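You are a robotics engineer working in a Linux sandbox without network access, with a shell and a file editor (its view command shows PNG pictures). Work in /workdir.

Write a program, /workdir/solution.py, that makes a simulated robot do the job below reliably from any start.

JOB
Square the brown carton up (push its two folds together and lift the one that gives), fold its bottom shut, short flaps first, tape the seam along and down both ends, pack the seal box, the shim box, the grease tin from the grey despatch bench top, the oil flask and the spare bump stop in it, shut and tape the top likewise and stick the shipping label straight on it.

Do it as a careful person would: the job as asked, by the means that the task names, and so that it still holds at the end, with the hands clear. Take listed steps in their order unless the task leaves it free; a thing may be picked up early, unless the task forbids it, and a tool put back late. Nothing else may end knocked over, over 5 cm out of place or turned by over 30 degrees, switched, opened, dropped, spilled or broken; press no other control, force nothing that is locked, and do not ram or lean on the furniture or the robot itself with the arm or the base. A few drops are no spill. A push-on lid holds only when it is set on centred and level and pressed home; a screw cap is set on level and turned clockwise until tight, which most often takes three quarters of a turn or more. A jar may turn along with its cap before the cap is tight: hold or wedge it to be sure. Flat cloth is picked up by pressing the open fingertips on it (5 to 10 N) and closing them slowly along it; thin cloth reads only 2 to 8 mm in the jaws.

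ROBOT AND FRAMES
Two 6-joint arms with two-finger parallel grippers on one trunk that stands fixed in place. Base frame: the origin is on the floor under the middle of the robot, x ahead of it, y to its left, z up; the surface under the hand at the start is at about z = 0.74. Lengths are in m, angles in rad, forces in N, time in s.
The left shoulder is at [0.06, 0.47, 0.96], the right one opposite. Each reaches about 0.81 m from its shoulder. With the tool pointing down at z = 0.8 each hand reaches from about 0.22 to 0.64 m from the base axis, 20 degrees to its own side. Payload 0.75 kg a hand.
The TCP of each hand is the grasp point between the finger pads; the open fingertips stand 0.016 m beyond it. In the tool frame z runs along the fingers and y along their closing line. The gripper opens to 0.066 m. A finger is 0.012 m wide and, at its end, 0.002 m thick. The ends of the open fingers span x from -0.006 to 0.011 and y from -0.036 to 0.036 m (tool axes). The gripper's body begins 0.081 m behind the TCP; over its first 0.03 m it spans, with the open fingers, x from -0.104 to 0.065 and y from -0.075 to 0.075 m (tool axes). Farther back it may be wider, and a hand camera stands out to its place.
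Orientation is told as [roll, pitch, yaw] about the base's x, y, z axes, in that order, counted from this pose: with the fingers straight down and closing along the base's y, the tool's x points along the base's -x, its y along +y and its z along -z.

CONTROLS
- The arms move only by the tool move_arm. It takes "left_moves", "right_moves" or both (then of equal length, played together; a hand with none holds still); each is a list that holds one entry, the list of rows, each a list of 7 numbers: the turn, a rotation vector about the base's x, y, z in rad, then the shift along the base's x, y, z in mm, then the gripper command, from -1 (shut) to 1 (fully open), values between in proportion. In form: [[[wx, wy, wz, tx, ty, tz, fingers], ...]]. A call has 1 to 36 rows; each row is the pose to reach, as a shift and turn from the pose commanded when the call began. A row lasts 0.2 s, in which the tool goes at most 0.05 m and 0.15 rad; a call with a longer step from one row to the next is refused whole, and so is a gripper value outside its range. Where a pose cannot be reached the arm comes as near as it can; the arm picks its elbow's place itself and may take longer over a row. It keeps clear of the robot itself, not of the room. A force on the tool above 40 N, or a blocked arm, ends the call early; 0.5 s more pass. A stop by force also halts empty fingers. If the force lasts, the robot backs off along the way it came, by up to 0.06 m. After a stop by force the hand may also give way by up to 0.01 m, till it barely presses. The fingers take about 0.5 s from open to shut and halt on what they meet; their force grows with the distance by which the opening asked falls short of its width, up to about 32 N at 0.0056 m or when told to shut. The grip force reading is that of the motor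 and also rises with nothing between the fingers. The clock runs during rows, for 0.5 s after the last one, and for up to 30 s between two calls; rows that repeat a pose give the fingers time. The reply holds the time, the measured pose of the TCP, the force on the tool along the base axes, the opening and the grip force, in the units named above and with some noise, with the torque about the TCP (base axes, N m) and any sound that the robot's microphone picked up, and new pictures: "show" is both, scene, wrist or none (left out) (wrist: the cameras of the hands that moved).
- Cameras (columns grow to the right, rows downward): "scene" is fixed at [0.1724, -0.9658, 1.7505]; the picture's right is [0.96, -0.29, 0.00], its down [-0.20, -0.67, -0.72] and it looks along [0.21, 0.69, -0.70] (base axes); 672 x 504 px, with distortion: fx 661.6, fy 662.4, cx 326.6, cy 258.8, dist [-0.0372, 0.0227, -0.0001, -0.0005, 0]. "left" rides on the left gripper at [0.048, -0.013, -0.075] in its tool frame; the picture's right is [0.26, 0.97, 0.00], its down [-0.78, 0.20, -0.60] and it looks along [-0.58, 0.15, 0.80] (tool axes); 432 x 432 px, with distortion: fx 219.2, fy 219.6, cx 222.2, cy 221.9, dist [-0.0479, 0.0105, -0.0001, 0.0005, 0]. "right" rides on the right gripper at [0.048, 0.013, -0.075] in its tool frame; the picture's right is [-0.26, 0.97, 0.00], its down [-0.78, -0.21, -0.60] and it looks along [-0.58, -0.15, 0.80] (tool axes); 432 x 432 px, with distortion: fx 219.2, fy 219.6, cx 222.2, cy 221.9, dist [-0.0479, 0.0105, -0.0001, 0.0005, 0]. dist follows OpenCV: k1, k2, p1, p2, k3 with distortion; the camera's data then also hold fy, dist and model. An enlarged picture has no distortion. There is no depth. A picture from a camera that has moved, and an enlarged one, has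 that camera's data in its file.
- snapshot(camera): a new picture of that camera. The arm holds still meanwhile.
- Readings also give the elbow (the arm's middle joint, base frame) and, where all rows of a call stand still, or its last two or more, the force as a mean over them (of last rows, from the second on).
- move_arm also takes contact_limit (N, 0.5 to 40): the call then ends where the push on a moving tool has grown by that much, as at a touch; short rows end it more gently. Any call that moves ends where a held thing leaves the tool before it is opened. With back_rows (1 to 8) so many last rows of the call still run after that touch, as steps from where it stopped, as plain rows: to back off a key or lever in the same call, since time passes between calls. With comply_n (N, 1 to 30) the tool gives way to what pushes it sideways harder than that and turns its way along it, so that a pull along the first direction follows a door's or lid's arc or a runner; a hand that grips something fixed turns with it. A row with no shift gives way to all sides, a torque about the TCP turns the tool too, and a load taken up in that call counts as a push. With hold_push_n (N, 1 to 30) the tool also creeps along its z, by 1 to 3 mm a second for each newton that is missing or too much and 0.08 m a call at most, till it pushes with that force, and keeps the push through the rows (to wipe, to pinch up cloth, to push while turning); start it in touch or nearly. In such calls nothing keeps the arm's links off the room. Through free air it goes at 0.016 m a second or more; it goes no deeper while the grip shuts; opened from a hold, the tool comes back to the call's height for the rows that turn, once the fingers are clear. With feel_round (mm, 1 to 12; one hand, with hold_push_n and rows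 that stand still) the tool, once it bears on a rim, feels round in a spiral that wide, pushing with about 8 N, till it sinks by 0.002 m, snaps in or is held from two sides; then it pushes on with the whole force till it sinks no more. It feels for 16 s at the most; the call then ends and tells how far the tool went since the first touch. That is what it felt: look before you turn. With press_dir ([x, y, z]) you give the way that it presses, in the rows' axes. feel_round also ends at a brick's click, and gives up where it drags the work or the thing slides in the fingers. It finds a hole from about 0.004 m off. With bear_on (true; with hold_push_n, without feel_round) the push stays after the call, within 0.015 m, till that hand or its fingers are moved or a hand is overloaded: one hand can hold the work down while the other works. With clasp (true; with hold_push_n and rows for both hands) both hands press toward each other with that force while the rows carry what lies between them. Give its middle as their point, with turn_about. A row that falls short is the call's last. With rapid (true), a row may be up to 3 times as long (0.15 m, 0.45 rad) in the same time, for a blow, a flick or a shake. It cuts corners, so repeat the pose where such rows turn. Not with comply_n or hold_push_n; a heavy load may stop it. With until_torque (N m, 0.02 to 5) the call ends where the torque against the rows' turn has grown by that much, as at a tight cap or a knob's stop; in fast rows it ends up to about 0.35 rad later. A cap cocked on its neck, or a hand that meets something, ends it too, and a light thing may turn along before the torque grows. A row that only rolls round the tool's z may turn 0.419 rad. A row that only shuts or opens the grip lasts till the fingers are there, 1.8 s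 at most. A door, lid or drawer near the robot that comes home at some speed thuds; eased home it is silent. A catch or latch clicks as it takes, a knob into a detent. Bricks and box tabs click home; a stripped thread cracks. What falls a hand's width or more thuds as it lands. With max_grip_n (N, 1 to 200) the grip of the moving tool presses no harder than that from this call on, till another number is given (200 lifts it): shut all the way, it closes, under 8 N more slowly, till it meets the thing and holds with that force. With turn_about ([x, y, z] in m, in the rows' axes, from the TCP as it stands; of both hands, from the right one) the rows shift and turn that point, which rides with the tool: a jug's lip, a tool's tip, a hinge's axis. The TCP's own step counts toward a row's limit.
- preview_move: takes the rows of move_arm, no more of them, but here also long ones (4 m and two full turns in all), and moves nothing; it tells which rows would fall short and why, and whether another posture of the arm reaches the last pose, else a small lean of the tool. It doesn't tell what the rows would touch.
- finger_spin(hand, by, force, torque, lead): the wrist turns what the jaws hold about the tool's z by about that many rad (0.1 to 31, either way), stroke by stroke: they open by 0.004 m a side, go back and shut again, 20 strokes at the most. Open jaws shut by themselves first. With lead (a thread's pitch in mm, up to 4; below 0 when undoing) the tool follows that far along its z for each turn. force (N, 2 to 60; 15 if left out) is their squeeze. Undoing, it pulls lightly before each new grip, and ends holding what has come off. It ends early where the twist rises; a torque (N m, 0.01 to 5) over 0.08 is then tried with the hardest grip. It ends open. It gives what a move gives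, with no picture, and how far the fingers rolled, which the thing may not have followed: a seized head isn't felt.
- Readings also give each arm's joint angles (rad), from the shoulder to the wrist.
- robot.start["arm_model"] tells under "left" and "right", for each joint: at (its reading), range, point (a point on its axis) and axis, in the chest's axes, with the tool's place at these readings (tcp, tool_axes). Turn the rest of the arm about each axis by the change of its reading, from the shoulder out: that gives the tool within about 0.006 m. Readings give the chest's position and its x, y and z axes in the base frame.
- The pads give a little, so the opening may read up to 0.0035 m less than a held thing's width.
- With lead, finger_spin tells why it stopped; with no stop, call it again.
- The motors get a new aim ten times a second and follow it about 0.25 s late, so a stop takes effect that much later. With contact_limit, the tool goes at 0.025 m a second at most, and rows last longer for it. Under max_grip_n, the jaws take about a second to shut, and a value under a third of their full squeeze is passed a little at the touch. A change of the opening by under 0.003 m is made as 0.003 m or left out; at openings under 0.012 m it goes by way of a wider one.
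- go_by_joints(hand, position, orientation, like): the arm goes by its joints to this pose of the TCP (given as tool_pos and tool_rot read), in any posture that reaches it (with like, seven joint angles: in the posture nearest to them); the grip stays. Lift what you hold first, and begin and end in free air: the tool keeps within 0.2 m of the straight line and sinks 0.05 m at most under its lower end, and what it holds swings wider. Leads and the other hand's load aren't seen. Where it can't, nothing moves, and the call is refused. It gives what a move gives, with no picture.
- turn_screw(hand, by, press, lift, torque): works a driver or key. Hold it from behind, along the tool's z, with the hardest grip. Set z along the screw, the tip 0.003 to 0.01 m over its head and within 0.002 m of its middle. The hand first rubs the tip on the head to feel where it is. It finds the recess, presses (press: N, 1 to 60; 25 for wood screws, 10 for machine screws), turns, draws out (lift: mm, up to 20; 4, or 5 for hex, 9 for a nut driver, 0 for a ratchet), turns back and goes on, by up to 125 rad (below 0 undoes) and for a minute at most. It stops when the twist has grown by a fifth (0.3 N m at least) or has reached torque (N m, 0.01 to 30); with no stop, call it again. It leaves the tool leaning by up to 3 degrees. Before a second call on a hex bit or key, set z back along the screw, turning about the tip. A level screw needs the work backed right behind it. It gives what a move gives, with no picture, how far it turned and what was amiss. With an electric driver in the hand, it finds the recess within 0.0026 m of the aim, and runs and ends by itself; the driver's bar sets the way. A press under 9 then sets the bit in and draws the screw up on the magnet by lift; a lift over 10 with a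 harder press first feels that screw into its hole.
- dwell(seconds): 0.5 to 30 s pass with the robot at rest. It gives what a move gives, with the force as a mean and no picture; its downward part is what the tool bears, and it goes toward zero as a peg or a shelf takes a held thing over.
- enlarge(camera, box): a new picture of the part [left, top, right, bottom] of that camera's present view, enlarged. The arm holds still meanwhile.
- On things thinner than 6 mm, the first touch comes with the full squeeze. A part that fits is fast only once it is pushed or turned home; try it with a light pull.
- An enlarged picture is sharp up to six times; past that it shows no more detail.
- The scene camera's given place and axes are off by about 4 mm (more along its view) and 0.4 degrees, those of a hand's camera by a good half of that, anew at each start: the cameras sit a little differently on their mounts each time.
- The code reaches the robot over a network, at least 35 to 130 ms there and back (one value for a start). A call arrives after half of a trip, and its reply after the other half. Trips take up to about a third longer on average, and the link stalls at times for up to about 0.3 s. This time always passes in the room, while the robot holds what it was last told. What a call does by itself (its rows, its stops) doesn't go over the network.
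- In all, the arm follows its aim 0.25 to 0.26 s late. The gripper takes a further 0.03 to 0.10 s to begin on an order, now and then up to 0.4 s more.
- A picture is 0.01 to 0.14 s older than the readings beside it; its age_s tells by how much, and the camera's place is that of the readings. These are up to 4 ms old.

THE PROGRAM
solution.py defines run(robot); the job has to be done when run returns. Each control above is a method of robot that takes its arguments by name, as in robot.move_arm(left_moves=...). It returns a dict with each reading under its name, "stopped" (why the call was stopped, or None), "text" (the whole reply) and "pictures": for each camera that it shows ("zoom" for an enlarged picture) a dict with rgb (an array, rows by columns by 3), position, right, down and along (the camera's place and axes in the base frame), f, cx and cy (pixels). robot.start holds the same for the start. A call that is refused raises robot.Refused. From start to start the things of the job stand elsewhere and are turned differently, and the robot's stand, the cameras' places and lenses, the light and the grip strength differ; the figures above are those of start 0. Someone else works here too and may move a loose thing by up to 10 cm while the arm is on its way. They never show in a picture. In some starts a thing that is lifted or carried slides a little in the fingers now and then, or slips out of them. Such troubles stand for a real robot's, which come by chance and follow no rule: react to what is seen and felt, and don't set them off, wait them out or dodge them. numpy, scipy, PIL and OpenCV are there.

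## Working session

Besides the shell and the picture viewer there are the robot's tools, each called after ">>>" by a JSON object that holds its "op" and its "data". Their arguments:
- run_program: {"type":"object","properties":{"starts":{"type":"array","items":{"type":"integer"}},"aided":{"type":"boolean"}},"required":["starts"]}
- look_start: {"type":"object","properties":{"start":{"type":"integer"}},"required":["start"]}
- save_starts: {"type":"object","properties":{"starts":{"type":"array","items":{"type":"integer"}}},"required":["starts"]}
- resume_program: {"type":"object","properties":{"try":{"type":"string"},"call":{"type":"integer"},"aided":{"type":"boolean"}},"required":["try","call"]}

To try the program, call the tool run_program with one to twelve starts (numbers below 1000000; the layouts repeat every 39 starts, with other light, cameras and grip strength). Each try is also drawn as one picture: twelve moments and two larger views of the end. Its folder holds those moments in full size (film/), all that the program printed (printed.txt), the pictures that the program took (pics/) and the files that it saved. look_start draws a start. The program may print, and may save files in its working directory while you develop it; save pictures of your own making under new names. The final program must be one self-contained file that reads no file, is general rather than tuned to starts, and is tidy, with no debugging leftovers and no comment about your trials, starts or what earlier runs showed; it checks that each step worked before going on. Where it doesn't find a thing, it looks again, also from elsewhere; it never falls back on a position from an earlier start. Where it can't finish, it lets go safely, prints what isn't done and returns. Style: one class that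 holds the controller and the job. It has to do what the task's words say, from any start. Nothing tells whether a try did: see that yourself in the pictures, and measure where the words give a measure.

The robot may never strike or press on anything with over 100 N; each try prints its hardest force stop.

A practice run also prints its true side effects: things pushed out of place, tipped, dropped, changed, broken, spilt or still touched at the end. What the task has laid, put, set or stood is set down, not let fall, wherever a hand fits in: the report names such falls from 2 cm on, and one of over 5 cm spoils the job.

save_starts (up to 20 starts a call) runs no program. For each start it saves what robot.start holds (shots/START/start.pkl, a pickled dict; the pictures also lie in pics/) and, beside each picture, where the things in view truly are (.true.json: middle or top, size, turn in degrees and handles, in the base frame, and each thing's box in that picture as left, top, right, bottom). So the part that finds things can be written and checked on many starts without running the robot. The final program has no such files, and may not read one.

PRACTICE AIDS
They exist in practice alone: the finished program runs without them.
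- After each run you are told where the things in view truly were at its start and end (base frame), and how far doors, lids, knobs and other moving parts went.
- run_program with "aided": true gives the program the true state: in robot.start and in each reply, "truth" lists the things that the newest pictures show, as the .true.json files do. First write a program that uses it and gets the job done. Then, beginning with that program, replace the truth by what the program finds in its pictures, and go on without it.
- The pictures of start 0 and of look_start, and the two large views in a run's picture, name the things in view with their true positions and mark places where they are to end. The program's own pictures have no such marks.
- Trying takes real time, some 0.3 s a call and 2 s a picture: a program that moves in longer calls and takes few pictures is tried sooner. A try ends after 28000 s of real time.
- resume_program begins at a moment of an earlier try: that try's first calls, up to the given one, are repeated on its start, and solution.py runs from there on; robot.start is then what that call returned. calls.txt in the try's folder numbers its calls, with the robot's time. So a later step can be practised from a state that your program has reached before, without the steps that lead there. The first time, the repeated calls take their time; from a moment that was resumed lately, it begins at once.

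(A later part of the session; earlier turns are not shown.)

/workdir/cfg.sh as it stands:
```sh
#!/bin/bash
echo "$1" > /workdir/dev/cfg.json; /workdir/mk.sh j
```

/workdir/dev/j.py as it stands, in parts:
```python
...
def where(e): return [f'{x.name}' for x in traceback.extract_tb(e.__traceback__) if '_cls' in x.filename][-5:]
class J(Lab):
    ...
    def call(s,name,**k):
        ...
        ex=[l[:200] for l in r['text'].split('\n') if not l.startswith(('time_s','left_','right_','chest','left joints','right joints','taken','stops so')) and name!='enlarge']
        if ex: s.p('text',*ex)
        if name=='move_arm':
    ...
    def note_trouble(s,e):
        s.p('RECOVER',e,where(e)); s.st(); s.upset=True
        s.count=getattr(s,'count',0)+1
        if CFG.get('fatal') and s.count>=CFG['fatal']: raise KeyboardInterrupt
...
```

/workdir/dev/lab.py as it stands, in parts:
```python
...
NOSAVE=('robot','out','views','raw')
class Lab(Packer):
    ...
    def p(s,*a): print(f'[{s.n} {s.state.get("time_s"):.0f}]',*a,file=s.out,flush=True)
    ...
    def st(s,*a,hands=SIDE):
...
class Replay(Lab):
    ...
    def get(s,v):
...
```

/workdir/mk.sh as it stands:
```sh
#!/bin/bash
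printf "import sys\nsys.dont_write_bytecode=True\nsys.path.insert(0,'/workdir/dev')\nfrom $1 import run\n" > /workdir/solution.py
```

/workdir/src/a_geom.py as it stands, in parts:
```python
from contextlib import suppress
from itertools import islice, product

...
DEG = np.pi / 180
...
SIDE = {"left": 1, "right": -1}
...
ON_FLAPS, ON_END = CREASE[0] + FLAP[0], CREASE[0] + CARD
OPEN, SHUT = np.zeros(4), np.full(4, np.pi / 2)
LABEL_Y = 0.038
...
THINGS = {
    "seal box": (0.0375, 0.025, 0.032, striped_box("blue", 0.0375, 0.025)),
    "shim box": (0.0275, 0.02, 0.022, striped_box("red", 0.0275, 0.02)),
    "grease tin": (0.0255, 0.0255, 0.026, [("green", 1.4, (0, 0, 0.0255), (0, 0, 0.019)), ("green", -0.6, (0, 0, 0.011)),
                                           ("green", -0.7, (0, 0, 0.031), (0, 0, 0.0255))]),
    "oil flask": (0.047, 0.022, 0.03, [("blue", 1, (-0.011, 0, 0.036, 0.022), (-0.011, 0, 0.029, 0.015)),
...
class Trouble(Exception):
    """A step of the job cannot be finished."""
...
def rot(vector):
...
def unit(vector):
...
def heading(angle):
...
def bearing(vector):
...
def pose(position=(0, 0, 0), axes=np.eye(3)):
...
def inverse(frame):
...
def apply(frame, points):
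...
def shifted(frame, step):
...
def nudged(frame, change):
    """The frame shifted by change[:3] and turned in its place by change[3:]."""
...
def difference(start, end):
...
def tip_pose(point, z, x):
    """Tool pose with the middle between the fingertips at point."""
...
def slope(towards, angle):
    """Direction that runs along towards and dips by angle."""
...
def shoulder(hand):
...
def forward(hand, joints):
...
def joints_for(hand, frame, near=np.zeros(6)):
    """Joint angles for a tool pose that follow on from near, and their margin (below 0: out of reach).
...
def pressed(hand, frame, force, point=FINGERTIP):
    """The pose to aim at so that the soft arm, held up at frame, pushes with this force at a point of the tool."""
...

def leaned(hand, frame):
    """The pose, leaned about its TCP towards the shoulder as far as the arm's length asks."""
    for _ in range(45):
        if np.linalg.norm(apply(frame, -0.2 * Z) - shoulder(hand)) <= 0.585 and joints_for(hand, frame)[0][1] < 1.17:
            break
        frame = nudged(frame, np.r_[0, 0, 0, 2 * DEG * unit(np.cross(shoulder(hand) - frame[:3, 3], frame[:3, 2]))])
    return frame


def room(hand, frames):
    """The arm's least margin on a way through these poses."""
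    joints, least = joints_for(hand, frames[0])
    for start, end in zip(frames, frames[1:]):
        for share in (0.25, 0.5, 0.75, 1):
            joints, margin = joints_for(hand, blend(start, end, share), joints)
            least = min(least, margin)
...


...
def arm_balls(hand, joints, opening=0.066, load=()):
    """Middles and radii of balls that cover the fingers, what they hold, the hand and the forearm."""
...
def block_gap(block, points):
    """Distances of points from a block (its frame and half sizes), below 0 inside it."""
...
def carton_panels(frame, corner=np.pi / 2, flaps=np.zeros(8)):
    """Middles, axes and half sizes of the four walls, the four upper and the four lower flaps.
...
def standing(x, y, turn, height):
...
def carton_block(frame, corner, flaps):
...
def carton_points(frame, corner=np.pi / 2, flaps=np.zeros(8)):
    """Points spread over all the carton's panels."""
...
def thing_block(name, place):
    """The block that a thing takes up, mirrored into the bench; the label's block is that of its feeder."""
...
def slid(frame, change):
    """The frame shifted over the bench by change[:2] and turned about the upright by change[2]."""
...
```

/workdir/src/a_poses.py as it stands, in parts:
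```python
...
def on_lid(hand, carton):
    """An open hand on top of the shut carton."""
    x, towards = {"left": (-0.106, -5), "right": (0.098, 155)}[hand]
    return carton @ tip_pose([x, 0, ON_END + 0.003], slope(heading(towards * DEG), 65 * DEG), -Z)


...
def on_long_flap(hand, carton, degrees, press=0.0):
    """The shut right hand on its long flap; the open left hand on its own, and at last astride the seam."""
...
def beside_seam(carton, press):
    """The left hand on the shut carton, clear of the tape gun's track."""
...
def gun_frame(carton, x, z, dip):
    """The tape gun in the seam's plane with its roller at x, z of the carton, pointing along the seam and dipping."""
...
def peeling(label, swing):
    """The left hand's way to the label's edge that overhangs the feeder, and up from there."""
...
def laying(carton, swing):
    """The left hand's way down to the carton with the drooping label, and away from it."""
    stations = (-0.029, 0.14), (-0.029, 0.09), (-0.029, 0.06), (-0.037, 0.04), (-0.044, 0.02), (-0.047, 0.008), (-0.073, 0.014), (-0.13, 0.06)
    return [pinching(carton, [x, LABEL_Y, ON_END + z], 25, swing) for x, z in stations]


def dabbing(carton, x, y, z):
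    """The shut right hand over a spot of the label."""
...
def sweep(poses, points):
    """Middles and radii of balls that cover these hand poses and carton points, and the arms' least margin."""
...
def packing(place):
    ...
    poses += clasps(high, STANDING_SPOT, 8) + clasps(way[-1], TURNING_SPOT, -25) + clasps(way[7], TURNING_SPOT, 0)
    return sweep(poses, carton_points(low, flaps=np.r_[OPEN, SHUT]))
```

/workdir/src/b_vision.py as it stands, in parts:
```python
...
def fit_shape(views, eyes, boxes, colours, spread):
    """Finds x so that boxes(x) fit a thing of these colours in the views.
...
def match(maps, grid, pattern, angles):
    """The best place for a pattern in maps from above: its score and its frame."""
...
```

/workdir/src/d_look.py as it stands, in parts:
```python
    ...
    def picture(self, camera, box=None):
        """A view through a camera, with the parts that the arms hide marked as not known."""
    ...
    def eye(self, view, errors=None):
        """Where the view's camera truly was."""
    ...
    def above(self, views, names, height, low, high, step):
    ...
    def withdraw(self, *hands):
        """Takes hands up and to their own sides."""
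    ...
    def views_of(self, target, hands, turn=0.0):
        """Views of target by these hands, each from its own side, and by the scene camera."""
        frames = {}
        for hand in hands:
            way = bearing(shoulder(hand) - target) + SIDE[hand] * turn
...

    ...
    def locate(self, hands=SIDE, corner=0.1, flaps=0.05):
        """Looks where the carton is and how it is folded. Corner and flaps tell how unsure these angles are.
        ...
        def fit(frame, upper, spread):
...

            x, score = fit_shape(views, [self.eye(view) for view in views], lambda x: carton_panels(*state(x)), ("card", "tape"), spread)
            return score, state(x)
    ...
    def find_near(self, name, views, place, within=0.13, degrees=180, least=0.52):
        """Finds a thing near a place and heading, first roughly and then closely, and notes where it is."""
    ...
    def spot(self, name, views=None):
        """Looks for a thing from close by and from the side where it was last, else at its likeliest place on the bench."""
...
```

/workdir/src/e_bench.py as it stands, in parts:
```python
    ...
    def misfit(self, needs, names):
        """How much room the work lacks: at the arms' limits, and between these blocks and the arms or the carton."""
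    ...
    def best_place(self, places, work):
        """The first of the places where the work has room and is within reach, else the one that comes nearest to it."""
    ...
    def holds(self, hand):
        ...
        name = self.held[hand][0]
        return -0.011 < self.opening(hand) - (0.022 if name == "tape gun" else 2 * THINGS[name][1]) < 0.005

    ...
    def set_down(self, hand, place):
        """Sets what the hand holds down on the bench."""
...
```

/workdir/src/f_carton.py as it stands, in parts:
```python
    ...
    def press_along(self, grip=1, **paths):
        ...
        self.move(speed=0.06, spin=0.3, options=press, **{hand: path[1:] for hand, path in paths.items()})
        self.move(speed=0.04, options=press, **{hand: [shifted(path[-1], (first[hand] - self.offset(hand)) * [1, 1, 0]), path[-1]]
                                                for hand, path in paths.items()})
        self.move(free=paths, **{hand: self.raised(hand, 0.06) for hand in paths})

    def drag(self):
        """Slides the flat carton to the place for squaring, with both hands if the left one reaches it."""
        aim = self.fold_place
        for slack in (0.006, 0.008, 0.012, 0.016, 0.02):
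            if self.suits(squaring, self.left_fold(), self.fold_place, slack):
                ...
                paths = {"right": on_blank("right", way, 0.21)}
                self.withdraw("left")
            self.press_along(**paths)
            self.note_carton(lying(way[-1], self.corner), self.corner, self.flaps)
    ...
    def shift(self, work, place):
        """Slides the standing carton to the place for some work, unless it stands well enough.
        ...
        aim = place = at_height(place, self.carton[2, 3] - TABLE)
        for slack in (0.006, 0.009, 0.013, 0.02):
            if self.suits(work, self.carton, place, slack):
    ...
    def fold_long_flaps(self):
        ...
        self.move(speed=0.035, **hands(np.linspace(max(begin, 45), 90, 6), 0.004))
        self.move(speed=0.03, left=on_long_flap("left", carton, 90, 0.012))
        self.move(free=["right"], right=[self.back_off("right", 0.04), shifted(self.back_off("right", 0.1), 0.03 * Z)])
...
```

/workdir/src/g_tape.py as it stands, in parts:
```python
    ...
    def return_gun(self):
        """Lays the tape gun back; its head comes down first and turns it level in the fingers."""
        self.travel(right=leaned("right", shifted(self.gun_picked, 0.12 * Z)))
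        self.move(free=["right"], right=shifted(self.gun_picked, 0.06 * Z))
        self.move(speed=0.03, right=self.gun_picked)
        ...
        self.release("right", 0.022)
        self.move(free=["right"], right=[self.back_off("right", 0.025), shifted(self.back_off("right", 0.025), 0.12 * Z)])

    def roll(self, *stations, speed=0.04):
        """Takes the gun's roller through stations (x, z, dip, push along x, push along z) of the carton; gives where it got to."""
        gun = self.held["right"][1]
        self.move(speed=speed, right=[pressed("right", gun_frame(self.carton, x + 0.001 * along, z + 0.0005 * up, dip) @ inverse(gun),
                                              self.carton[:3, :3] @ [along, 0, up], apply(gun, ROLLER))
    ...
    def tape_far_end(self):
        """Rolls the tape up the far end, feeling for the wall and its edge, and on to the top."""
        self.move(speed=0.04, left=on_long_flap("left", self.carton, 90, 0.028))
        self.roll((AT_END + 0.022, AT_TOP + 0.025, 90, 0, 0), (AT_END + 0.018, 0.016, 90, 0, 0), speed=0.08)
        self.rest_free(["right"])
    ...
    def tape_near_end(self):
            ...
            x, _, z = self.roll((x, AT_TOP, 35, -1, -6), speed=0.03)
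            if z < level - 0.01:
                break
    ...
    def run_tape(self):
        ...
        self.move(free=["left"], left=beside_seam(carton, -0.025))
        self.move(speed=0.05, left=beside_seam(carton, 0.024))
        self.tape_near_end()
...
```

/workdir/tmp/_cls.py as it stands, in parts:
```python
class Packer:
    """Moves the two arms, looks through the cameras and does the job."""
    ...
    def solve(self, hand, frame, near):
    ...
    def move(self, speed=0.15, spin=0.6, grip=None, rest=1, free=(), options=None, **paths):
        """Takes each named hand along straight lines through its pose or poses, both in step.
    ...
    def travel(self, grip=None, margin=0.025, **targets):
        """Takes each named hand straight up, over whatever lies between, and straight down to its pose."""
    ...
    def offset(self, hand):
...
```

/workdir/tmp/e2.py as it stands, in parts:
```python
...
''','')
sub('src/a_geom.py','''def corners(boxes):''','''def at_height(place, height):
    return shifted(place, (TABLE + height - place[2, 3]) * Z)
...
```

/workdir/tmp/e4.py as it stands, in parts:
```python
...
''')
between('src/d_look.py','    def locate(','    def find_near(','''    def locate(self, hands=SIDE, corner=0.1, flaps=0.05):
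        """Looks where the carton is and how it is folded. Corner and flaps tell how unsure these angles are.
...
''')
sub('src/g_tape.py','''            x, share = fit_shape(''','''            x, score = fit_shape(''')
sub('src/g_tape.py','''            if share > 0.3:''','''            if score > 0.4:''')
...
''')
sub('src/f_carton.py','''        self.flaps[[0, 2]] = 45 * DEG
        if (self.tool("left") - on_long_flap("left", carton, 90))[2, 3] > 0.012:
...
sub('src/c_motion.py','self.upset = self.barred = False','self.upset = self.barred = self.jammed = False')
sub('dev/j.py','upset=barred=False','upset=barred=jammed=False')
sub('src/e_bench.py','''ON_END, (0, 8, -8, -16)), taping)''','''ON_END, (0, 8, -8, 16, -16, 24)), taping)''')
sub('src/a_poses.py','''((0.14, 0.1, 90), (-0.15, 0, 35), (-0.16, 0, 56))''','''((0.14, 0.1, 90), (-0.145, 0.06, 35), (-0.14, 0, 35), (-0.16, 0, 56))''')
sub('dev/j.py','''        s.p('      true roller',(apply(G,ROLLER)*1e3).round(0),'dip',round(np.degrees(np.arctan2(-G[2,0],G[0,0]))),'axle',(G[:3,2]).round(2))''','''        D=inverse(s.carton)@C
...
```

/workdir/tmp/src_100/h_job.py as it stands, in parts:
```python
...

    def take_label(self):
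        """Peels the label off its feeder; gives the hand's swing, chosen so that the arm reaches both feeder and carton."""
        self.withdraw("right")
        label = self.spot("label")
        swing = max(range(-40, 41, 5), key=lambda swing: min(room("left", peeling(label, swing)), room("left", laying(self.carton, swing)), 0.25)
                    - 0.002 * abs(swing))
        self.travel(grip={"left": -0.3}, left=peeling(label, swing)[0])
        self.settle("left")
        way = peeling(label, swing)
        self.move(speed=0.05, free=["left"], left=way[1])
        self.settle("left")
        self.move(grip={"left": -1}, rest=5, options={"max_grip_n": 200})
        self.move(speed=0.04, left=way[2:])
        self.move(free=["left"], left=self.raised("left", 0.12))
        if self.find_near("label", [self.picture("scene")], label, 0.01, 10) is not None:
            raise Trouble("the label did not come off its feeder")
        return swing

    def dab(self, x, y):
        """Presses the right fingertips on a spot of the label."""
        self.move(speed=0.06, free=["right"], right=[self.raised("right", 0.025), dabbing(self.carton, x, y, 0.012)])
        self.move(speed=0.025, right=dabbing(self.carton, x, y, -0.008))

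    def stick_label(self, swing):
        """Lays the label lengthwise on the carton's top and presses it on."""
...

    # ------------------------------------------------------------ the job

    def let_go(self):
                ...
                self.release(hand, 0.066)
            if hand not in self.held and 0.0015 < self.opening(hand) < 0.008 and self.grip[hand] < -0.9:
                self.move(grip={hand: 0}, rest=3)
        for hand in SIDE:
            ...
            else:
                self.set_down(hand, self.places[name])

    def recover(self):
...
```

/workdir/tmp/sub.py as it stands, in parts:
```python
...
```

```bash
cd /workdir; sed -n '130,137p' runs/105_start11/calls.txt | tr '\n' ';'; echo; sed -n '163,170p' runs/105_start14/calls.txt | tr '\n' ';'; python3 - <<'E'
import sys; sys.path.insert(0,'tmp')
from sub import *
sub('dev/j.py',"""        s.p('RECOVER',e,where(e)); s.st(); s.upset=True
""","""        s.p('RECOVER',str(e).replace('a move was stopped (stopped in ','').replace('; the commanded pose is now the measured one)','').replace('(the readings are from after the stop)',''),where(e)); s.st(); s.upset=True
        d={k:v for k,v in s.__dict__.items() if k not in NOSAVE}; d['state']={k:v for k,v in s.state.items() if k!='pictures'}; pickle.dump(d,open(f'ck_t{s.n}.pkl','wb'))
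""")
sub('dev/j.py',"""        if ex: s.p('text',*ex)""","""        if ex and not r.get('stopped'): s.p('text',*ex)""")
E
./cfg.sh '{"resume":["105_start11","clear"],"stop":"square","fatal":1,"verbose":["square"],"split":{"press_along":1}}'
```

```text
130 205.4 s move_arm;131 206.6 s move_arm;132 208.2 s move_arm;133 211.2 s move_arm;134 213.8 s move_arm;135 215.6 s move_arm;136 217.8 s move_arm;137 219.9 s move_arm;
163 272.2 s snapshot;164 276.0 s move_arm;165 277.7 s move_arm;166 280.9 s move_arm;167 283.4 s move_arm;168 285.2 s move_arm;169 287.5 s move_arm;170 289.7 s move_arm;
```

>>> {"op": "resume_program", "data": {"try": "105_start11", "call": 129, "aided": true}}

```text
start 11: the program ran to its end; ended at 334 s after 79 calls; force stops 0; side effects: none; picture: runs/106_start11/film.png
truly, at the start (base frame, m): brown carton middle [0.329, -0.11, 0.742], turned -73.0 degrees; seal box middle [0.349, 0.233, 0.756], turned 14.0 degrees; brown carton inside top [0.286, -0.123, 0.828], turned -73.0 degrees; shim box middle [0.327, 0.091, 0.751], turned 7.0 degrees; grease tin middle [0.532, 0.031, 0.753], turned 9.0 degrees; oil flask middle [0.302, 0.334, 0.755], turned 1.0 degrees; spare bump stop middle [0.528, 0.33, 0.76], turned -61.0 degrees; shipping label middle [0.51, 0.211, 0.815], turned -84.0 degrees; brown carton left wall middle [0.319, -0.076, 0.749], turned to 2.0 degrees (shut 90.0, open 0.0); brown carton left bottom flap middle [0.233, -0.102, 0.749], turned to 0.0 degrees (shut 90.0, open 0.0); brown carton front bottom flap middle [0.239, -0.137, 0.742], turned to 0.0 degrees (shut 90.0, open 0.0); brown carton left top flap middle [0.405, -0.05, 0.749], turned to 0.0 degrees (shut 90.0, open 0.0); brown carton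 front top flap middle [0.419, -0.083, 0.742], turned to 0.0 degrees (shut 90.0, open 0.0); brown carton back wall middle [0.378, -0.272, 0.752], turned to 178.0 degrees (shut 90.0, open 0.0); brown carton back bottom flap middle [0.288, -0.299, 0.752], turned to 0.0 degrees (shut 90.0, open 0.0); brown carton back top flap middle [0.468, -0.245, 0.752], turned to 0.0 degrees (shut 90.0, open 0.0)
truly, at the end (base frame, m): brown carton middle [0.37, -0.03, 0.742], turned -91.0 degrees; seal box middle [0.406, 0.407, 0.756], turned 29.0 degrees; shim box middle [0.231, 0.236, 0.751], turned -139.0 degrees; grease tin middle [0.433, 0.318, 0.753], turned -9.0 degrees; oil flask middle [0.302, 0.334, 0.755], turned 1.0 degrees; spare bump stop middle [0.528, 0.33, 0.76], turned -61.0 degrees; shipping label middle [0.51, 0.211, 0.815], turned -84.0 degrees; brown carton left bottom flap middle [0.282, 0.098, 0.828], turned to 0.0 degrees (shut 90.0, open 0.0); brown carton left wall middle [0.372, 0.096, 0.828], turned to 92.9 degrees (shut 90.0, open 0.0); brown carton back bottom flap middle [0.276, -0.02, 0.915], turned to 0.0 degrees (shut 90.0, open 0.0); brown carton back wall middle [0.37, -0.021, 0.915], turned to 87.1 degrees (shut 90.0, open 0.0); brown carton left top flap middle [0.462, 0.094, 0.829], turned to 1.3 degrees (shut 90.0, open 0.0); red tape gun middle [0.419, -0.45, 0.769], turned 5.0 degrees; brown carton back top flap middle [0.464, -0.023, 0.916], turned to -1.2 degrees (shut 90.0, open 0.0); label feeder middle [0.536, 0.214, 0.777], turned -84.0 degrees; brown carton right bottom flap middle [0.278, -0.146, 0.828], turned to -0.0 degrees (shut 90.0, open 0.0)
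truly, parts that move: brown carton left wall turns from 90 (shut) to 0 (open) degrees: 2 at the start, 2 to 95.4 on the way, 92.9 at the end; brown carton left bottom flap turns from 90 (shut) to 0 (open) degrees: 0 at the start, 0 to 0 on the way, 0 at the end; brown carton front bottom flap turns from 90 (shut) to 0 (open) degrees: 0 at the start, 0 to 1.2 on the way, 1.2 at the end; brown carton left top flap turns from 90 (shut) to 0 (open) degrees: 0 at the start, 0 to 1.3 on the way, 1.3 at the end; brown carton front top flap turns from 90 (shut) to 0 (open) degrees: 0 at the start, 0 to 0.2 on the way, 0.2 at the end; brown carton back wall turns from 90 (shut) to 0 (open) degrees: 178 at the start, 45 to 178 on the way, 87.1 at the end; brown carton back bottom flap turns from 90 (shut) to 0 (open) degrees: 0 at the start, 0 to 0 on the way, 0 at the end; brown carton back top flap turns from 90 (shut) to 0 (open) degrees: 0 at the start, -6.4 to 0 on the way, -1.2 at the end
```

```bash
cd /workdir; cut -c1-175 runs/106_start11/log.txt | head -24; grep -c . runs/106_start11/log.txt
```

```text
[132 208]   press_along 0.2859 L [ 0.309 -0.036  0.775] e[ 1.  0. -2.] F[ 2 -2  3] o0.0658 R [ 0.391 -0.318  0.776] e[-1. -1. -1.] F[0 0 3] o0.0660
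[133 211]   press_along 0.2850 L [ 0.307 -0.036  0.764] e[-1.  0. -7.] F[-5 10  9] o0.0658 R [ 0.391 -0.316  0.77 ] e[ 0.  1. -1.] F[-4 -4 10] o0.0658
[134 212]   press_along 0.2742 L [ 0.309 -0.024  0.764] e[ -2. -12.  -7.] F[  4 -10  -1] o0.0658 R [ 0.393 -0.293  0.772] e[-0. -0.  1.] F[-6 -2  4] o0.0660
[135 214]   press_along 0.2699 L [ 0.311 -0.017  0.764] e[ -2. -15.  -7.] F[  3 -11   0] o0.0658 R [ 0.392 -0.282  0.77 ] e[-0.  1. -0.] F[-6 -2  5] o0.0660
[136 214]   press_along 0.2665 L [ 0.314 -0.011  0.764] e[ -4. -18.  -7.] F[  3 -10   3] o0.0660 R [ 0.392 -0.274  0.771] e[ 3.  2. -0.] F[5 1 0] o0.0660
[137 215]   press_along 0.2666 L [ 0.318 -0.007  0.764] e[ -5. -22.  -7.] F[ 3 -9  3] o0.0658 R [ 0.391 -0.272  0.77 ] e[ 5. -1. -0.] F[ 7 -1  2] o0.0660
[138 216]   press_along 0.2666 L [ 0.326 -0.001  0.764] e[ -4. -23.  -7.] F[ 0 -6  5] o0.0660 R [ 0.39  -0.268  0.77 ] e[ 8. -2. -1.] F[ 6 -3  7] o0.0660
[139 217]   press_along 0.2631 L [0.331 0.001 0.764] e[ -8. -27.  -7.] F[-8  3 15] o0.0658 R [ 0.387 -0.264  0.771] e[11. -2.  0.] F[ 7 -3  6] o0.0658
[140 218]   press_along 0.2632 L [0.341 0.01  0.764] e[ -7. -24.  -7.] F[-5  1 10] o0.0660 R [ 0.38  -0.259  0.771] e[12. -1.  0.] F[ 6 -4 10] o0.0658
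[141 220]   press_along 0.2643 L [0.354 0.019 0.764] e[ -6. -19.  -7.] F[-7  2  9] o0.0658 R [ 0.371 -0.252  0.771] e[11.  1. -0.] F[9 0 5] o0.0655
[142 221]   press_along 0.2754 L [0.363 0.035 0.764] e[ -2. -23.  -7.] F[  4 -10   5] o0.0658 R [ 0.363 -0.249  0.771] e[13.  6.  0.] F[10  2  8] o0.0653
[143 222]   press_along 0.2746 L [0.365 0.033 0.763] e[ 5. -5. -7.] F[-3  6  8] o0.0660 R [ 0.363 -0.249  0.77 ] e[ 3.  5. -1.] F[-4  1  5] o0.0658
[144 224]   press_along 0.2771 L [0.362 0.033 0.821] e[  2.  -6. -10.] F[ 1 -1 -6] o0.0658 R [ 0.359 -0.251  0.827] e[-1.  2. -4.] F[-1  0 -6] o0.0660
[150 228] locate [ 0.354 -0.158] -90 err [ 1. -2. -1. -0.] moved [ -6. -33.   0.] th 2/2 [0 0 0 0] [0 0 0 0 0 0 0 0]
[150 228]   share 0.97
[152 233]   press_along 0.2852 L [0.354 0.006 0.779] e[ 1. -0.  2.] F[ 1 -3  4] o0.0658 R [ 0.355 -0.287  0.778] e[ 0. -0.  1.] F[2 2 3] o0.0660
[153 236]   press_along 0.2847 L [0.353 0.006 0.765] e[ 1.  0. -6.] F[-4  5  7] o0.0658 R [ 0.355 -0.286  0.769] e[ 0.  0. -1.] F[ 0 -1 10] o0.0658
[154 237]   press_along 0.2803 L [0.354 0.007 0.765] e[-1. -6. -6.] F[ 3 -4 -2] o0.0658 R [ 0.356 -0.281  0.77 ] e[ 0. -1. -0.] F[-3 -2  4] o0.0660
[155 238]   press_along 0.2764 L [0.354 0.008 0.764] e[ -2. -11.  -6.] F[ 5 -8  0] o0.0658 R [ 0.359 -0.276  0.77 ] e[ 2. -3. -1.] F[-7 -6 11] o0.0658
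[156 239]   press_along 0.2692 L [0.354 0.01  0.764] e[ -3. -16.  -6.] F[ 6 -9  1] o0.0658 R [ 0.358 -0.267  0.771] e[-1. -0. -0.] F[-6 -2  2] o0.0660
[157 240]   press_along 0.2660 L [0.355 0.012 0.764] e[ -4. -20.  -6.] F[  4 -10   4] o0.0658 R [ 0.36  -0.261  0.77 ] e[ 0. -1. -1.] F[-7 -5  9] o0.0655
[158 241]   press_along 0.2613 L [0.356 0.015 0.764] e[ -5. -24.  -7.] F[  4 -10   6] o0.0660 R [ 0.36  -0.254  0.77 ] e[-0. -0. -0.] F[-6 -3  2] o0.0660
[159 242]   press_along 0.2591 L [0.357 0.019 0.764] e[ -6. -27.  -7.] F[ 1 -7  7] o0.0660 R [ 0.364 -0.248  0.77 ] e[ 2. -1. -1.] F[-6 -5  8] o0.0658
[160 243]   press_along 0.2572 L [0.359 0.023 0.764] e[ -6. -29.  -7.] F[  4 -10   7] o0.0660 R [ 0.365 -0.242  0.77 ] e[ 2. -2. -0.] F[-5 -3  3] o0.0660
55
```

```bash
cd /workdir/tmp; cat > t36.py <<'E'
from ck import *
def force(hand,frame,d):
    q=joints_for(hand,frame)[0]; L=np.array([apply(forward(hand,q+s),FINGERTIP)-apply(frame,FINGERTIP) for s in 1e-4*np.eye(6)])/1e-4
    Cm=L.T@np.diag(1/STIFFNESS)@L; return np.linalg.solve(Cm,d), d[2]/Cm[2,2], Cm[:,2]/Cm[2,2]*d[2]
for h in (ON_FLAPS,ON_END):
    C=standing(.37,-.1,-38*DEG,h)
    for f,d in ((on_long_flap('left',C,90),.012),(on_long_flap('left',C,90),.028),(beside_seam(C,0),.021)):
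        F,Fz,sl=force('left',f,-d*Z); print((F@C[:3,:3]).round(1),round(Fz,1),(sl@C[:3,:3]*1e3).round(0))
S=surveys(); print(sorted(S))
for k,s in S.items():
    s.p=lambda *a:None; Packer.plan(s); lab=s.places['label']; C=s.work_place; B=carton_block(C,np.pi/2,np.r_[SHUT,SHUT]); out=[]
    for sw in range(-40,41,10):
        gap=min((block_gap(B,m)-r).min() for f in peeling(lab,sw)[:2] for m,r in [arm_balls('left',joints_for('left',f)[0],.023)])
        out.append(f"{gap*1e3:.0f}/{min(room('left',peeling(lab,sw)),room('left',laying(C,sw)))*100:.0f}")
    print(k,lab[:2,3].round(2),round(bearing(lab[:,0])/DEG),*out)
E
python3 t36.py
```

```text
[11.  -5.  -8.2] -5.3 [ -3.   1. -12.]
[ 25.7 -11.6 -19.1] -12.4 [ -6.   2. -28.]
[ 13.7  -5.1 -13.3] -10.7 [ -3.   3. -21.]
[ 17.1  -7.7 -12.3] -5.5 [ -4.   2. -12.]
[ 39.9 -18.  -28.8] -12.8 [ -9.   5. -28.]
[ 23.6  -8.4 -19. ] -10.9 [ -6.   4. -21.]
[1, 2, 3, 4, 5, 6, 7, 8, 9, 10, 11, 12, 13, 14, 25]
1 [0.62 0.14] 0 71/15 50/-5 32/-18 17/2 5/25 -1/31 -4/21 -9/7 -19/-18
2 [0.62 0.12] -176 178/-333 182/-333 188/-327 196/-317 205/-303 206/-285 203/-263 203/-238 206/-210
3 [0.67 0.11] -20 147/15 120/15 96/-18 74/-5 55/25 40/33 30/26 15/16 -8/2
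4 [ 0.52 -0.01] -180 83/-335 87/-330 93/-320 102/-306 111/-288 105/-265 102/-239 102/-211 104/-180
5 [0.53 0.04] 9 -14/14 -18/11 -24/-29 -33/5 -45/21 -55/8 -63/-21 -55/-39 -42/-75
6 [0.59 0.04] 21 -16/14 -18/11 -24/-29 -24/5 -34/-21 -27/-39 -24/-77 -28/-113 -13/-147
7 [0.52 0.1 ] 167 99/-265 104/-269 111/-268 119/-263 129/-254 141/-240 144/-223 141/-202 143/-177
8 [0.59 0.05] -12 42/14 19/-5 -1/-29 -13/5 -18/29 -24/28 -32/18 -40/3 -50/-30
9 [0.51 0.17] -8 130/14 102/-7 74/-29 46/5 20/29 2/51 -18/48 -23/38 -17/25
10 [0.47 0.01] -165 85/-261 93/-248 104/-231 108/-210 104/-186 104/-158 107/-127 112/-95 119/-61
11 [0.51 0.21] 6 123/-16 95/11 68/-29 43/5 17/29 -2/51 -1/43 6/34 -17/23
12 [0.56 0.24] 18 102/6 77/11 57/-29 48/5 45/29 39/40 7/31 -7/20 -15/6
13 [0.52 0.12] -169 138/-246 147/-240 158/-230 172/-216 169/-197 170/-175 174/-150 181/-121 191/-91
14 [0.57 0.09] 0 26/-16 2/11 -9/-29 -13/5 -18/29 -24/29 -32/17 -40/1 -45/-30
25 [0.67 0.16] -169 143/-359 148/-357 156/-351 167/-340 170/-325 163/-305 161/-282 167/-256 176/-227
```

```bash
cd /workdir; grep -A1 "RECOVER.*left the tool" runs/*/log.txt | grep -v '^--' | sed "s/runs\///; s/log.txt//; s/RECOVER.*row/row/; s/: the held.*one)//; s/'//g; s/ e\[[^]]*\] F\[[^]]*\]//g" | paste - - | awk -F'\t' '{sub(/^[^]]*\]/,"",$2); print $1,$2}' | cut -c1-200; grep -l "left the tool" runs/*/log.txt | tr '\n' ' '; sed -n '76,92p' runs/105_start1/log.txt >/dev/null; grep -B3 -A8 "RECOVER.*left the tool" runs/105_start1/log.txt | grep -E "find|set_down" | cut -c1-100
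```

```text
058_start3/:[70 118] row 5 (left hand) [clear_bench, park, take_item, move, play]  L [0.46  0.156 0.844] o0.0143 R [ 0.258 -0.481  1.059] o0.0661
105_start1/:[80 126] row 5 (left hand) [park, set_down, travel, swing, play]  L [0.366 0.303 0.839] o0.0339 R [ 0.261 -0.481  1.063] o0.0661
105_start14/:[674 1180] row 5 (right hand) [seal, return_gun, travel, move, play]  L [0.407 0.02  0.951] o0.0660 R [ 0.458 -0.59   0.891] o0.0000
105_start3/:[394 663] row 4 (right hand) [seal, return_gun, travel, move, play]  L [0.423 0.044 1.036] o0.0658 R [ 0.48  -0.594  0.926] o0.0000
105_start9/:[518 901] row 5 (left hand) [attempt, pack, take_item, move, play]  L [0.436 0.299 0.843] o0.0317 R [ 0.258 -0.481  1.061] o0.0657
105_start9/:[569 976] row 5 (left hand) [attempt, pack, take_item, move, play]  L [0.245 0.266 0.835] o0.0251 R [ 0.253 -0.194  1.034] o0.0657
runs/058_start3/log.txt runs/074_start0/log.txt runs/105_start1/log.txt runs/105_start14/log.txt runs/105_start3/log.txt runs/105_start9/log.txt [78 122] find grease tin [0.333 0.21 ] 0 err [-4. -3.]  
[79 124] set_down left grease tin [0.376 0.36 ]
[80 126] RECOVER a move was stopped (stopped in row 5 (left hand): the held thing left the tool; the
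[92 142] find oil flask [0.439 0.211] 86 err [-1. 18.] -1 
[96 147] find oil flask [0.44  0.213] 86 err [-0. 20.] -1 
[101 152] find oil flask [0.44  0.213] 86 err [-0. 20.] -1 
[105 158] find oil flask [0.442 0.213] 86 err [ 1. 21.] 0 
[106 160] set_down left oil flask [0.577 0.34 ]
```

```bash
cd /workdir; cp -r src tmp/src_105; python3 - <<'E'
import sys; sys.path.insert(0,'tmp')
from sub import *
# drag: no creeping on the way back
sub('src/f_carton.py',"""        self.move(speed=0.04, options=press, **{hand: [shifted(path[-1], (first[hand] - self.offset(hand)) * [1, 1, 0]), path[-1]]
                                                for hand, path in paths.items()})
        self.move(free=paths, **{hand: self.raised(hand, 0.06) for hand in paths})
""","""        self.move(speed=0.04, options=press,
                  **{hand: shifted(path[-1], (first[hand] - self.offset(hand)) * [1, 1, 0]) for hand, path in paths.items()})
        self.move(speed=0.06, free=paths,
                  **{hand: [shifted(path[-1], 0.003 * Z), leaned(hand, shifted(path[-1], 0.06 * Z))] for hand, path in paths.items()})
""")
sub('src/f_carton.py',"for slack in (0.006, 0.008, 0.012, 0.016, 0.02):","for slack in (0.006, 0.008, 0.012, 0.016, 0.02, 0.02, 0.025):")
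sub('src/f_carton.py',"for slack in (0.006, 0.009, 0.013, 0.02):","for slack in (0.006, 0.009, 0.013, 0.02, 0.025):")
sub('src/f_carton.py',"""self.move(speed=0.03, left=on_long_flap("left", carton, 90, 0.012))""","""self.move(speed=0.03, rest=2, left=pressed("left", on_long_flap("left", carton, 90, 0.003), -12 * Z))""")
sub('src/g_tape.py',"""        self.move(speed=0.04, left=on_long_flap("left", self.carton, 90, 0.028))
""","")
sub('src/g_tape.py',"""self.move(speed=0.05, left=beside_seam(carton, 0.024))""","""self.move(speed=0.05, left=[beside_seam(carton, 0.003), pressed("left", beside_seam(carton, 0.003), -12 * Z)])""")
sub('src/g_tape.py',"if z < level - 0.01:","if z < level - 0.0065:")
sub('src/g_tape.py',"""        self.travel(right=leaned("right", shifted(self.gun_picked, 0.12 * Z)))""","""        self.withdraw("left")
        self.travel(right=leaned("right", shifted(self.gun_picked, 0.13 * Z)))""")
sub('src/g_tape.py',"""        self.move(free=["right"], right=shifted(self.gun_picked, 0.06 * Z))""","""        self.move(free=["right"], right=leaned("right", shifted(self.gun_picked, 0.06 * Z)))""")
sub('src/g_tape.py',"""right=[self.back_off("right", 0.025), shifted(self.back_off("right", 0.025), 0.12 * Z)])""","""right=[self.back_off("right", 0.025), leaned("right", shifted(self.back_off("right", 0.025), 0.1 * Z))])""")
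sub('src/g_tape.py','''        gun = self.held["right"][1]
        self.move(speed=speed, right=[pressed("right", gun_frame(self.carton, x + 0.001 * along, z + 0.0005 * up, dip) @ inverse(gun),''','''        gun, track = self.held["right"][1], slid(self.carton, [*(-0.004 * self.carton[:2, 1]), 0.012])
        self.move(speed=speed, right=[pressed("right", gun_frame(track, x + 0.001 * along, z + 0.0005 * up, dip) @ inverse(gun),''')
between('src/a_geom.py','def leaned(hand, frame):','def room(hand, frames):','''def leaned(hand, frame):
    """The pose, leaned about its TCP as far as the arm's length asks, or to keep the wrist bent."""
    for _ in range(45):
        joints, home = joints_for(hand, frame)[0], shoulder(hand) - frame[:3, 3]
        if np.linalg.norm(apply(frame, -0.2 * Z) - shoulder(hand)) > 0.585 or joints[1] > 1.17:
            axis = np.cross(home, frame[:3, 2])
        elif joints[4] < 0.3:
            axis = np.cross(home, Z)
        else:
            break
        frame = nudged(frame, np.r_[0, 0, 0, 2 * DEG * unit(axis)])
    return frame


''')
# label
sub('src/a_poses.py',"""    return sweep(poses, carton_points(low, flaps=np.r_[OPEN, SHUT]))
""","""    return sweep(poses, carton_points(low, flaps=np.r_[OPEN, SHUT]))


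def labelling(label, swing, place):
    \"\"\"The room for labelling; its margin also counts the gap between the carton and the hand that peels the label.\"\"\"
    shut = np.r_[SHUT, SHUT]
    middles, radii, at_feeder = sweep([("left", frame) for frame in peeling(label, swing)], [])
    gap = (block_gap(carton_block(place, np.pi / 2, shut), middles) - radii).min()
    poses = [("left", frame) for frame in laying(place, swing)[1::2]] + [("right", dabbing(place, x, 0, 0)) for x in (-0.044, 0.04)]
    middles, radii, least = sweep(poses, carton_points(place, flaps=shut))
    return middles, radii, min(least, at_feeder, 9 * gap)
""")
between('src/h_job.py','    def take_label(self):','    def dab(self, x, y):','''    def take_label(self):
        """Peels the label off its feeder, with the hand swung so that the arm reaches both feeder and carton."""
        label = self.spot("label")
        places = [slid(self.carton, [x, y, turn]) for y in np.arange(0, -0.13, -0.03) for x, turn in ((0, 0), (0, 0.2), (-0.02, -0.2))]
        choices = product(places, sorted(range(-45, 41, 5), key=abs))
        place, self.label_swing = self.best_place(choices, lambda choice: labelling(label, choice[1], choice[0]))
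        self.shift(partial(labelling, label, self.label_swing), place)
        self.withdraw("right")
        label = self.spot("label")
        way = peeling(label, self.label_swing)
        self.travel(grip={"left": -0.3}, left=way[0])
        self.settle("left")
        self.move(speed=0.05, free=["left"], left=way[1])
        self.settle("left")
        self.move(grip={"left": -1}, rest=5, options={"max_grip_n": 200})
        self.move(speed=0.04, left=way[2:])
        self.move(free=["left"], left=self.raised("left", 0.12))
        if self.find_near("label", [self.picture("scene")], label, 0.01, 10) is not None:
            raise Trouble("the label did not come off its feeder")
        self.held["left"] = "label", inverse(way[1]) @ label

''')
between('src/h_job.py','    def stick_label(self, swing):','    # ------------------------------------------------------------ the job','''    def lay_label(self):
        """Lays the label lengthwise on the carton's top, and lets it go once the right hand has pressed its far end on."""
        way = laying(self.carton, self.label_swing)
        self.travel(left=way[0])
        self.move(free=["left"], left=way[1])
        self.settle("left")
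        self.move(speed=0.04, left=way[2:6])
        del self.held["left"]
        self.travel(grip={"right": -1}, right=dabbing(self.carton, 0.04, 0, 0.03))
        self.dab(0.035, 0)
        self.move(grip={"left": -0.7}, rest=3)
        self.move(speed=0.03, left=way[6])
        self.move(free=["left"], left=way[7])

    def label_turn(self):
        """By how many degrees the label on the carton's top is askew, or None if it is not there."""
        middle, views = apply(self.carton, [0, LABEL_Y, ON_END]), self.views_of(self.carton[:3, 3], SIDE)
        maps, grid, _ = self.above(views, ["light"], middle[2], middle[:2] - 0.13, middle[:2] + 0.13, 0.0015)
        score, frame = match(maps, grid, THINGS["label"][3][:2], bearing(self.carton[:, 0]) + np.arange(-44, 45, 2) * DEG)
        return (bearing(frame[:, 0]) - bearing(self.carton[:, 0])) / DEG if score > 0.25 else None

    def label(self):
        """Sticks the label on the carton's top and presses it down all over."""
        if "left" not in self.held and self.label_turn() is None:
            self.take_label()
        if "left" in self.held:
            self.lay_label()
        self.travel(grip={"right": -1}, right=dabbing(self.carton, 0.04, 0, 0.03))
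        for x, y in product((0.04, 0.012, -0.016, -0.044), (0, 0.024, -0.024)):
            self.dab(x, y)
        self.move(free=["right"], right=self.raised("right", 0.08))
        self.locate(corner=0.02, flaps=0.01)
        turn = self.label_turn()
        if turn is None:
            raise Trouble("the label is not on the carton")
        if abs(turn) > 8:
            print(f"The label is {abs(turn):.0f} degrees askew.")

''')
sub('src/h_job.py',"""            if hand not in self.held and 0.0015 < self.opening(hand) < 0.008 and self.grip[hand] < -0.9:
                self.move(grip={hand: 0}, rest=3)""","""            if hand not in self.held and self.grip[hand] < -0.9:
                self.move(grip={hand: -0.5}, rest=3)""")
sub('src/h_job.py',"""            else:
                self.set_down(hand, self.places[name])""","""            elif name != "label":
                self.set_down(hand, self.places[name])""")
sub('src/e_bench.py',"""        return -0.011 < self.opening(hand) - (0.022 if name == "tape gun" else 2 * THINGS[name][1]) < 0.005""","""        return -0.011 < self.opening(hand) - {"tape gun": 0.022, "label": 0}.get(name, 2 * THINGS[name][1]) < 0.005""")
sub('src/a_geom.py',"from itertools import islice, product","from functools import partial\nfrom itertools import islice, product")
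sub('src/d_look.py',"""        \"\"\"Views of target by these hands, each from its own side, and by the scene camera.\"\"\"
        frames = {}
        for hand in hands:""","""        \"\"\"Views of target by those of these hands that are empty, each from its own side, and by the scene camera.\"\"\"
        frames = {}
        for hand in [hand for hand in hands if hand not in self.held]:""")
sub('src/d_look.py',"""            x, score = fit_shape(views, [self.eye(view) for view in views], lambda x: carton_panels(*state(x)), ("card", "tape"), spread)""","""            spread = np.r_[spread[:4], spread[4:] if frame[2, 2] > 0.5 else [0.01] * 4]
            x, score = fit_shape(views, [self.eye(view) for view in views], lambda x: carton_panels(*state(x)), ("card", "tape"), spread)""")
E
cd tmp; cat > t36.py <<'E'
from ck import *
import time
S=surveys()
for k,s in S.items():
    s.p=lambda *a:None; Packer.plan(s); lab=s.places['label']; C=s.work_place
    if abs(bearing(lab[:,0]))>1.5: lab=lab@pose(axes=rot(Z*np.pi)); s.blocks['label']=thing_block('label',lab)
    t=time.time()
    places = [slid(C, [x, y, turn]) for y in np.arange(0, -0.13, -0.03) for x, turn in ((0, 0), (0, 0.2), (-0.02, -0.2))]
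    P,sw=s.best_place(product(places, sorted(range(-45, 41, 5), key=abs)), lambda c: labelling(lab,c[1],c[0]))
    print(k,lab[:2,3].round(2),round(bearing(lab[:,0])/DEG),difference(C,P)[[0,1,5]].round(2),sw,round(s.misfit(labelling(lab,sw,P),("label","tape gun","board","stand"))*1e3),round(room('left',laying(P,sw)),2),round(room('left',peeling(lab,sw)),2),round(time.time()-t,1))
E
python3 t36.py; python3 t35.py | head -5
```

```text
1 [0.62 0.14] 0 [0. 0. 0.] -40 0 0.15 0.15 0.1
2 [0.62 0.12] 4 [0. 0. 0.] -10 0 0.23 0.4 0.0
3 [0.67 0.11] -20 [0. 0. 0.] 0 0 0.25 0.28 0.0
4 [ 0.52 -0.01] 0 [ 0.   -0.06  0.  ] -40 2 -0.02 0.19 0.7
5 [0.53 0.04] 9 [ 0.   -0.06  0.  ] -45 0 -0.04 0.19 0.4
6 [0.59 0.04] 21 [ 0.   -0.09  0.2 ] -45 1 0.08 0.32 0.6
7 [0.52 0.1 ] -13 [0. 0. 0.] -40 0 0.14 0.29 0.1
8 [0.59 0.05] -12 [0. 0. 0.] -35 0 0.21 0.14 0.0
9 [0.51 0.17] -8 [0. 0. 0.] 0 0 0.29 0.59 0.0
10 [0.47 0.01] 15 [ 0.   -0.06  0.  ] -45 3 -0.05 0.43 0.8
11 [0.51 0.21] 6 [0. 0. 0.] 0 0 0.29 0.56 0.0
12 [0.56 0.24] 18 [0. 0. 0.] 0 0 0.29 0.48 0.0
13 [0.52 0.12] 11 [0. 0. 0.] -40 0 0.14 0.24 0.1
14 [0.57 0.09] 0 [ 0.   -0.03  0.  ] -30 1 0.05 0.22 0.2
25 [0.67 0.16] 11 [0. 0. 0.] -30 0 0.14 0.28 0.0
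[ 0.354 -0.09   0.876] -35.51684993307645 [ 0.421 -0.454  0.74 ] 6.0
[ 0.264 -0.021  1.182] [0.403 0.029 1.025]
40 [ 0.381 -0.474  0.885] (array([-0.084, -0.176,  2.497,  0.361,  0.34 ,  2.713]), np.float64(0.12327468465610464))
30 [ 0.381 -0.474  0.885] (array([-0.069, -0.178,  2.498,  0.288,  0.331,  2.783]), np.float64(0.11489036530895913))
20 [ 0.381 -0.474  0.885] (array([-0.049, -0.12 ,  2.372,  0.12 ,  0.564,  2.96 ]), np.float64(0.11839002498198692))
```

```bash
cd /workdir; python3 - <<'E'
import sys; sys.path.insert(0,'tmp')
from sub import *
sub('src/a_poses.py',"for frame in laying(place, swing)[1::2]]","for frame in laying(place, swing)]")
E
cd tmp; python3 t36.py | awk '$0~/^(4|5|6|10|14) /'; cat > t37.py <<'E'
from ck import *
C=standing(.37,-.16,-38*DEG,ON_END)
for sw in (-45,-30,0): print(sw,*[f"{joints_for('left',f)[0][3:].round(1)}{joints_for('left',f)[1]:.2f}" for f in laying(C,sw)[::2]+laying(C,sw)[-1:]])
E
python3 t37.py
```

```text
4 [ 0.52 -0.01] 0 [ 0.   -0.12  0.2 ] -20 3 0.21 0.36 0.9
5 [0.53 0.04] 9 [ 0.   -0.12  0.2 ] -20 0 0.17 0.37 0.8
6 [0.59 0.04] 21 [ 0.   -0.12  0.2 ] -20 0 0.17 0.19 0.8
10 [0.47 0.01] 15 [ 0.   -0.12  0.2 ] -25 6 0.1 0.36 0.9
14 [0.57 0.09] 0 [ 0.   -0.06  0.2 ] -5 0 0.45 0.4 0.5
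-45 [1.7 0.6 3.1]-0.04 [2.  0.6 2.8]0.28 [2.1 0.7 2.6]0.47 [2.2 0.7 2.5]0.51 [2.3 0.7 2.4]0.50
-30 [1.9 0.2 3. ]0.01 [2.5 0.3 2.3]0.13 [2.7 0.4 2.1]0.23 [2.8 0.5 2. ]0.25 [2.9 0.5 2. ]0.14
0 [-1.3  0.5 -0. ]0.34 [-1.6  0.5  0.4]0.33 [-1.8  0.6  0.6]0.36 [-1.9  0.6  0.7]0.41 [-1.8  0.7  0.7]0.46
```

```bash
cd /workdir; python3 - <<'E'
import sys; sys.path.insert(0,'tmp')
from sub import *
sub('src/a_poses.py',"stations = (-0.029, 0.14), (-0.029, 0.09),","stations = (-0.029, 0.095),")
sub('src/a_poses.py',"""    return carton @ tip_pose([x, 0, ON_END + 0.003], slope(heading(towards * DEG), 65 * DEG), -Z)""","""    return leaned(hand, carton @ tip_pose([x, 0, ON_END + 0.003], slope(heading(towards * DEG), 65 * DEG), -Z))""")
sub('src/h_job.py',"""        self.move(free=["left"], left=way[1])
        self.settle("left")
        self.move(speed=0.04, left=way[2:6])""","""        self.settle("left")
        self.move(speed=0.04, left=way[1:5])""")
sub('src/h_job.py',"""        self.move(speed=0.03, left=way[6])
        self.move(free=["left"], left=way[7])""","""        self.move(speed=0.03, left=way[5])
        self.move(free=["left"], left=way[6])""")
sub('src/h_job.py',"for y in np.arange(0, -0.13, -0.03) for x","for y in np.arange(0, -0.1, -0.03) for x")
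E
cd tmp; cat >> t36.py <<'E'
    print('    lid',[(round(joints_for(h,on_lid(h,P))[1],2),round(np.degrees(np.arcsin(-on_lid(h,P)[2,2])))) for h in SIDE])
E
python3 t36.py | paste - - | awk '$0~/^(1|4|5|6|8|10|14) /'
```

```text
1 [0.62 0.14] 0 [0. 0. 0.] -40 0 0.35 0.15 0.1	    lid [(np.float64(0.48), 65), (np.float64(0.58), 65)]
4 [ 0.52 -0.01] 0 [ 0.   -0.06  0.  ] -40 2 0.23 0.19 0.9	    lid [(np.float64(0.44), 65), (np.float64(0.79), 65)]
5 [0.53 0.04] 9 [ 0.   -0.06  0.  ] -45 0 0.15 0.19 0.4	    lid [(np.float64(0.49), 65), (np.float64(0.72), 65)]
6 [0.59 0.04] 21 [ 0.   -0.09  0.2 ] -45 1 0.13 0.32 0.6	    lid [(np.float64(0.2), 64), (np.float64(0.65), 65)]
8 [0.59 0.05] -12 [0. 0. 0.] -35 0 0.28 0.14 0.1	    lid [(np.float64(0.52), 65), (np.float64(0.64), 65)]
10 [0.47 0.01] 15 [ 0.   -0.06  0.  ] -45 3 0.16 0.43 0.9	    lid [(np.float64(0.44), 65), (np.float64(0.79), 65)]
14 [0.57 0.09] 0 [ 0.   -0.03  0.2 ] -20 0 0.15 0.46 0.3	    lid [(np.float64(0.51), 65), (np.float64(0.57), 65)]
```

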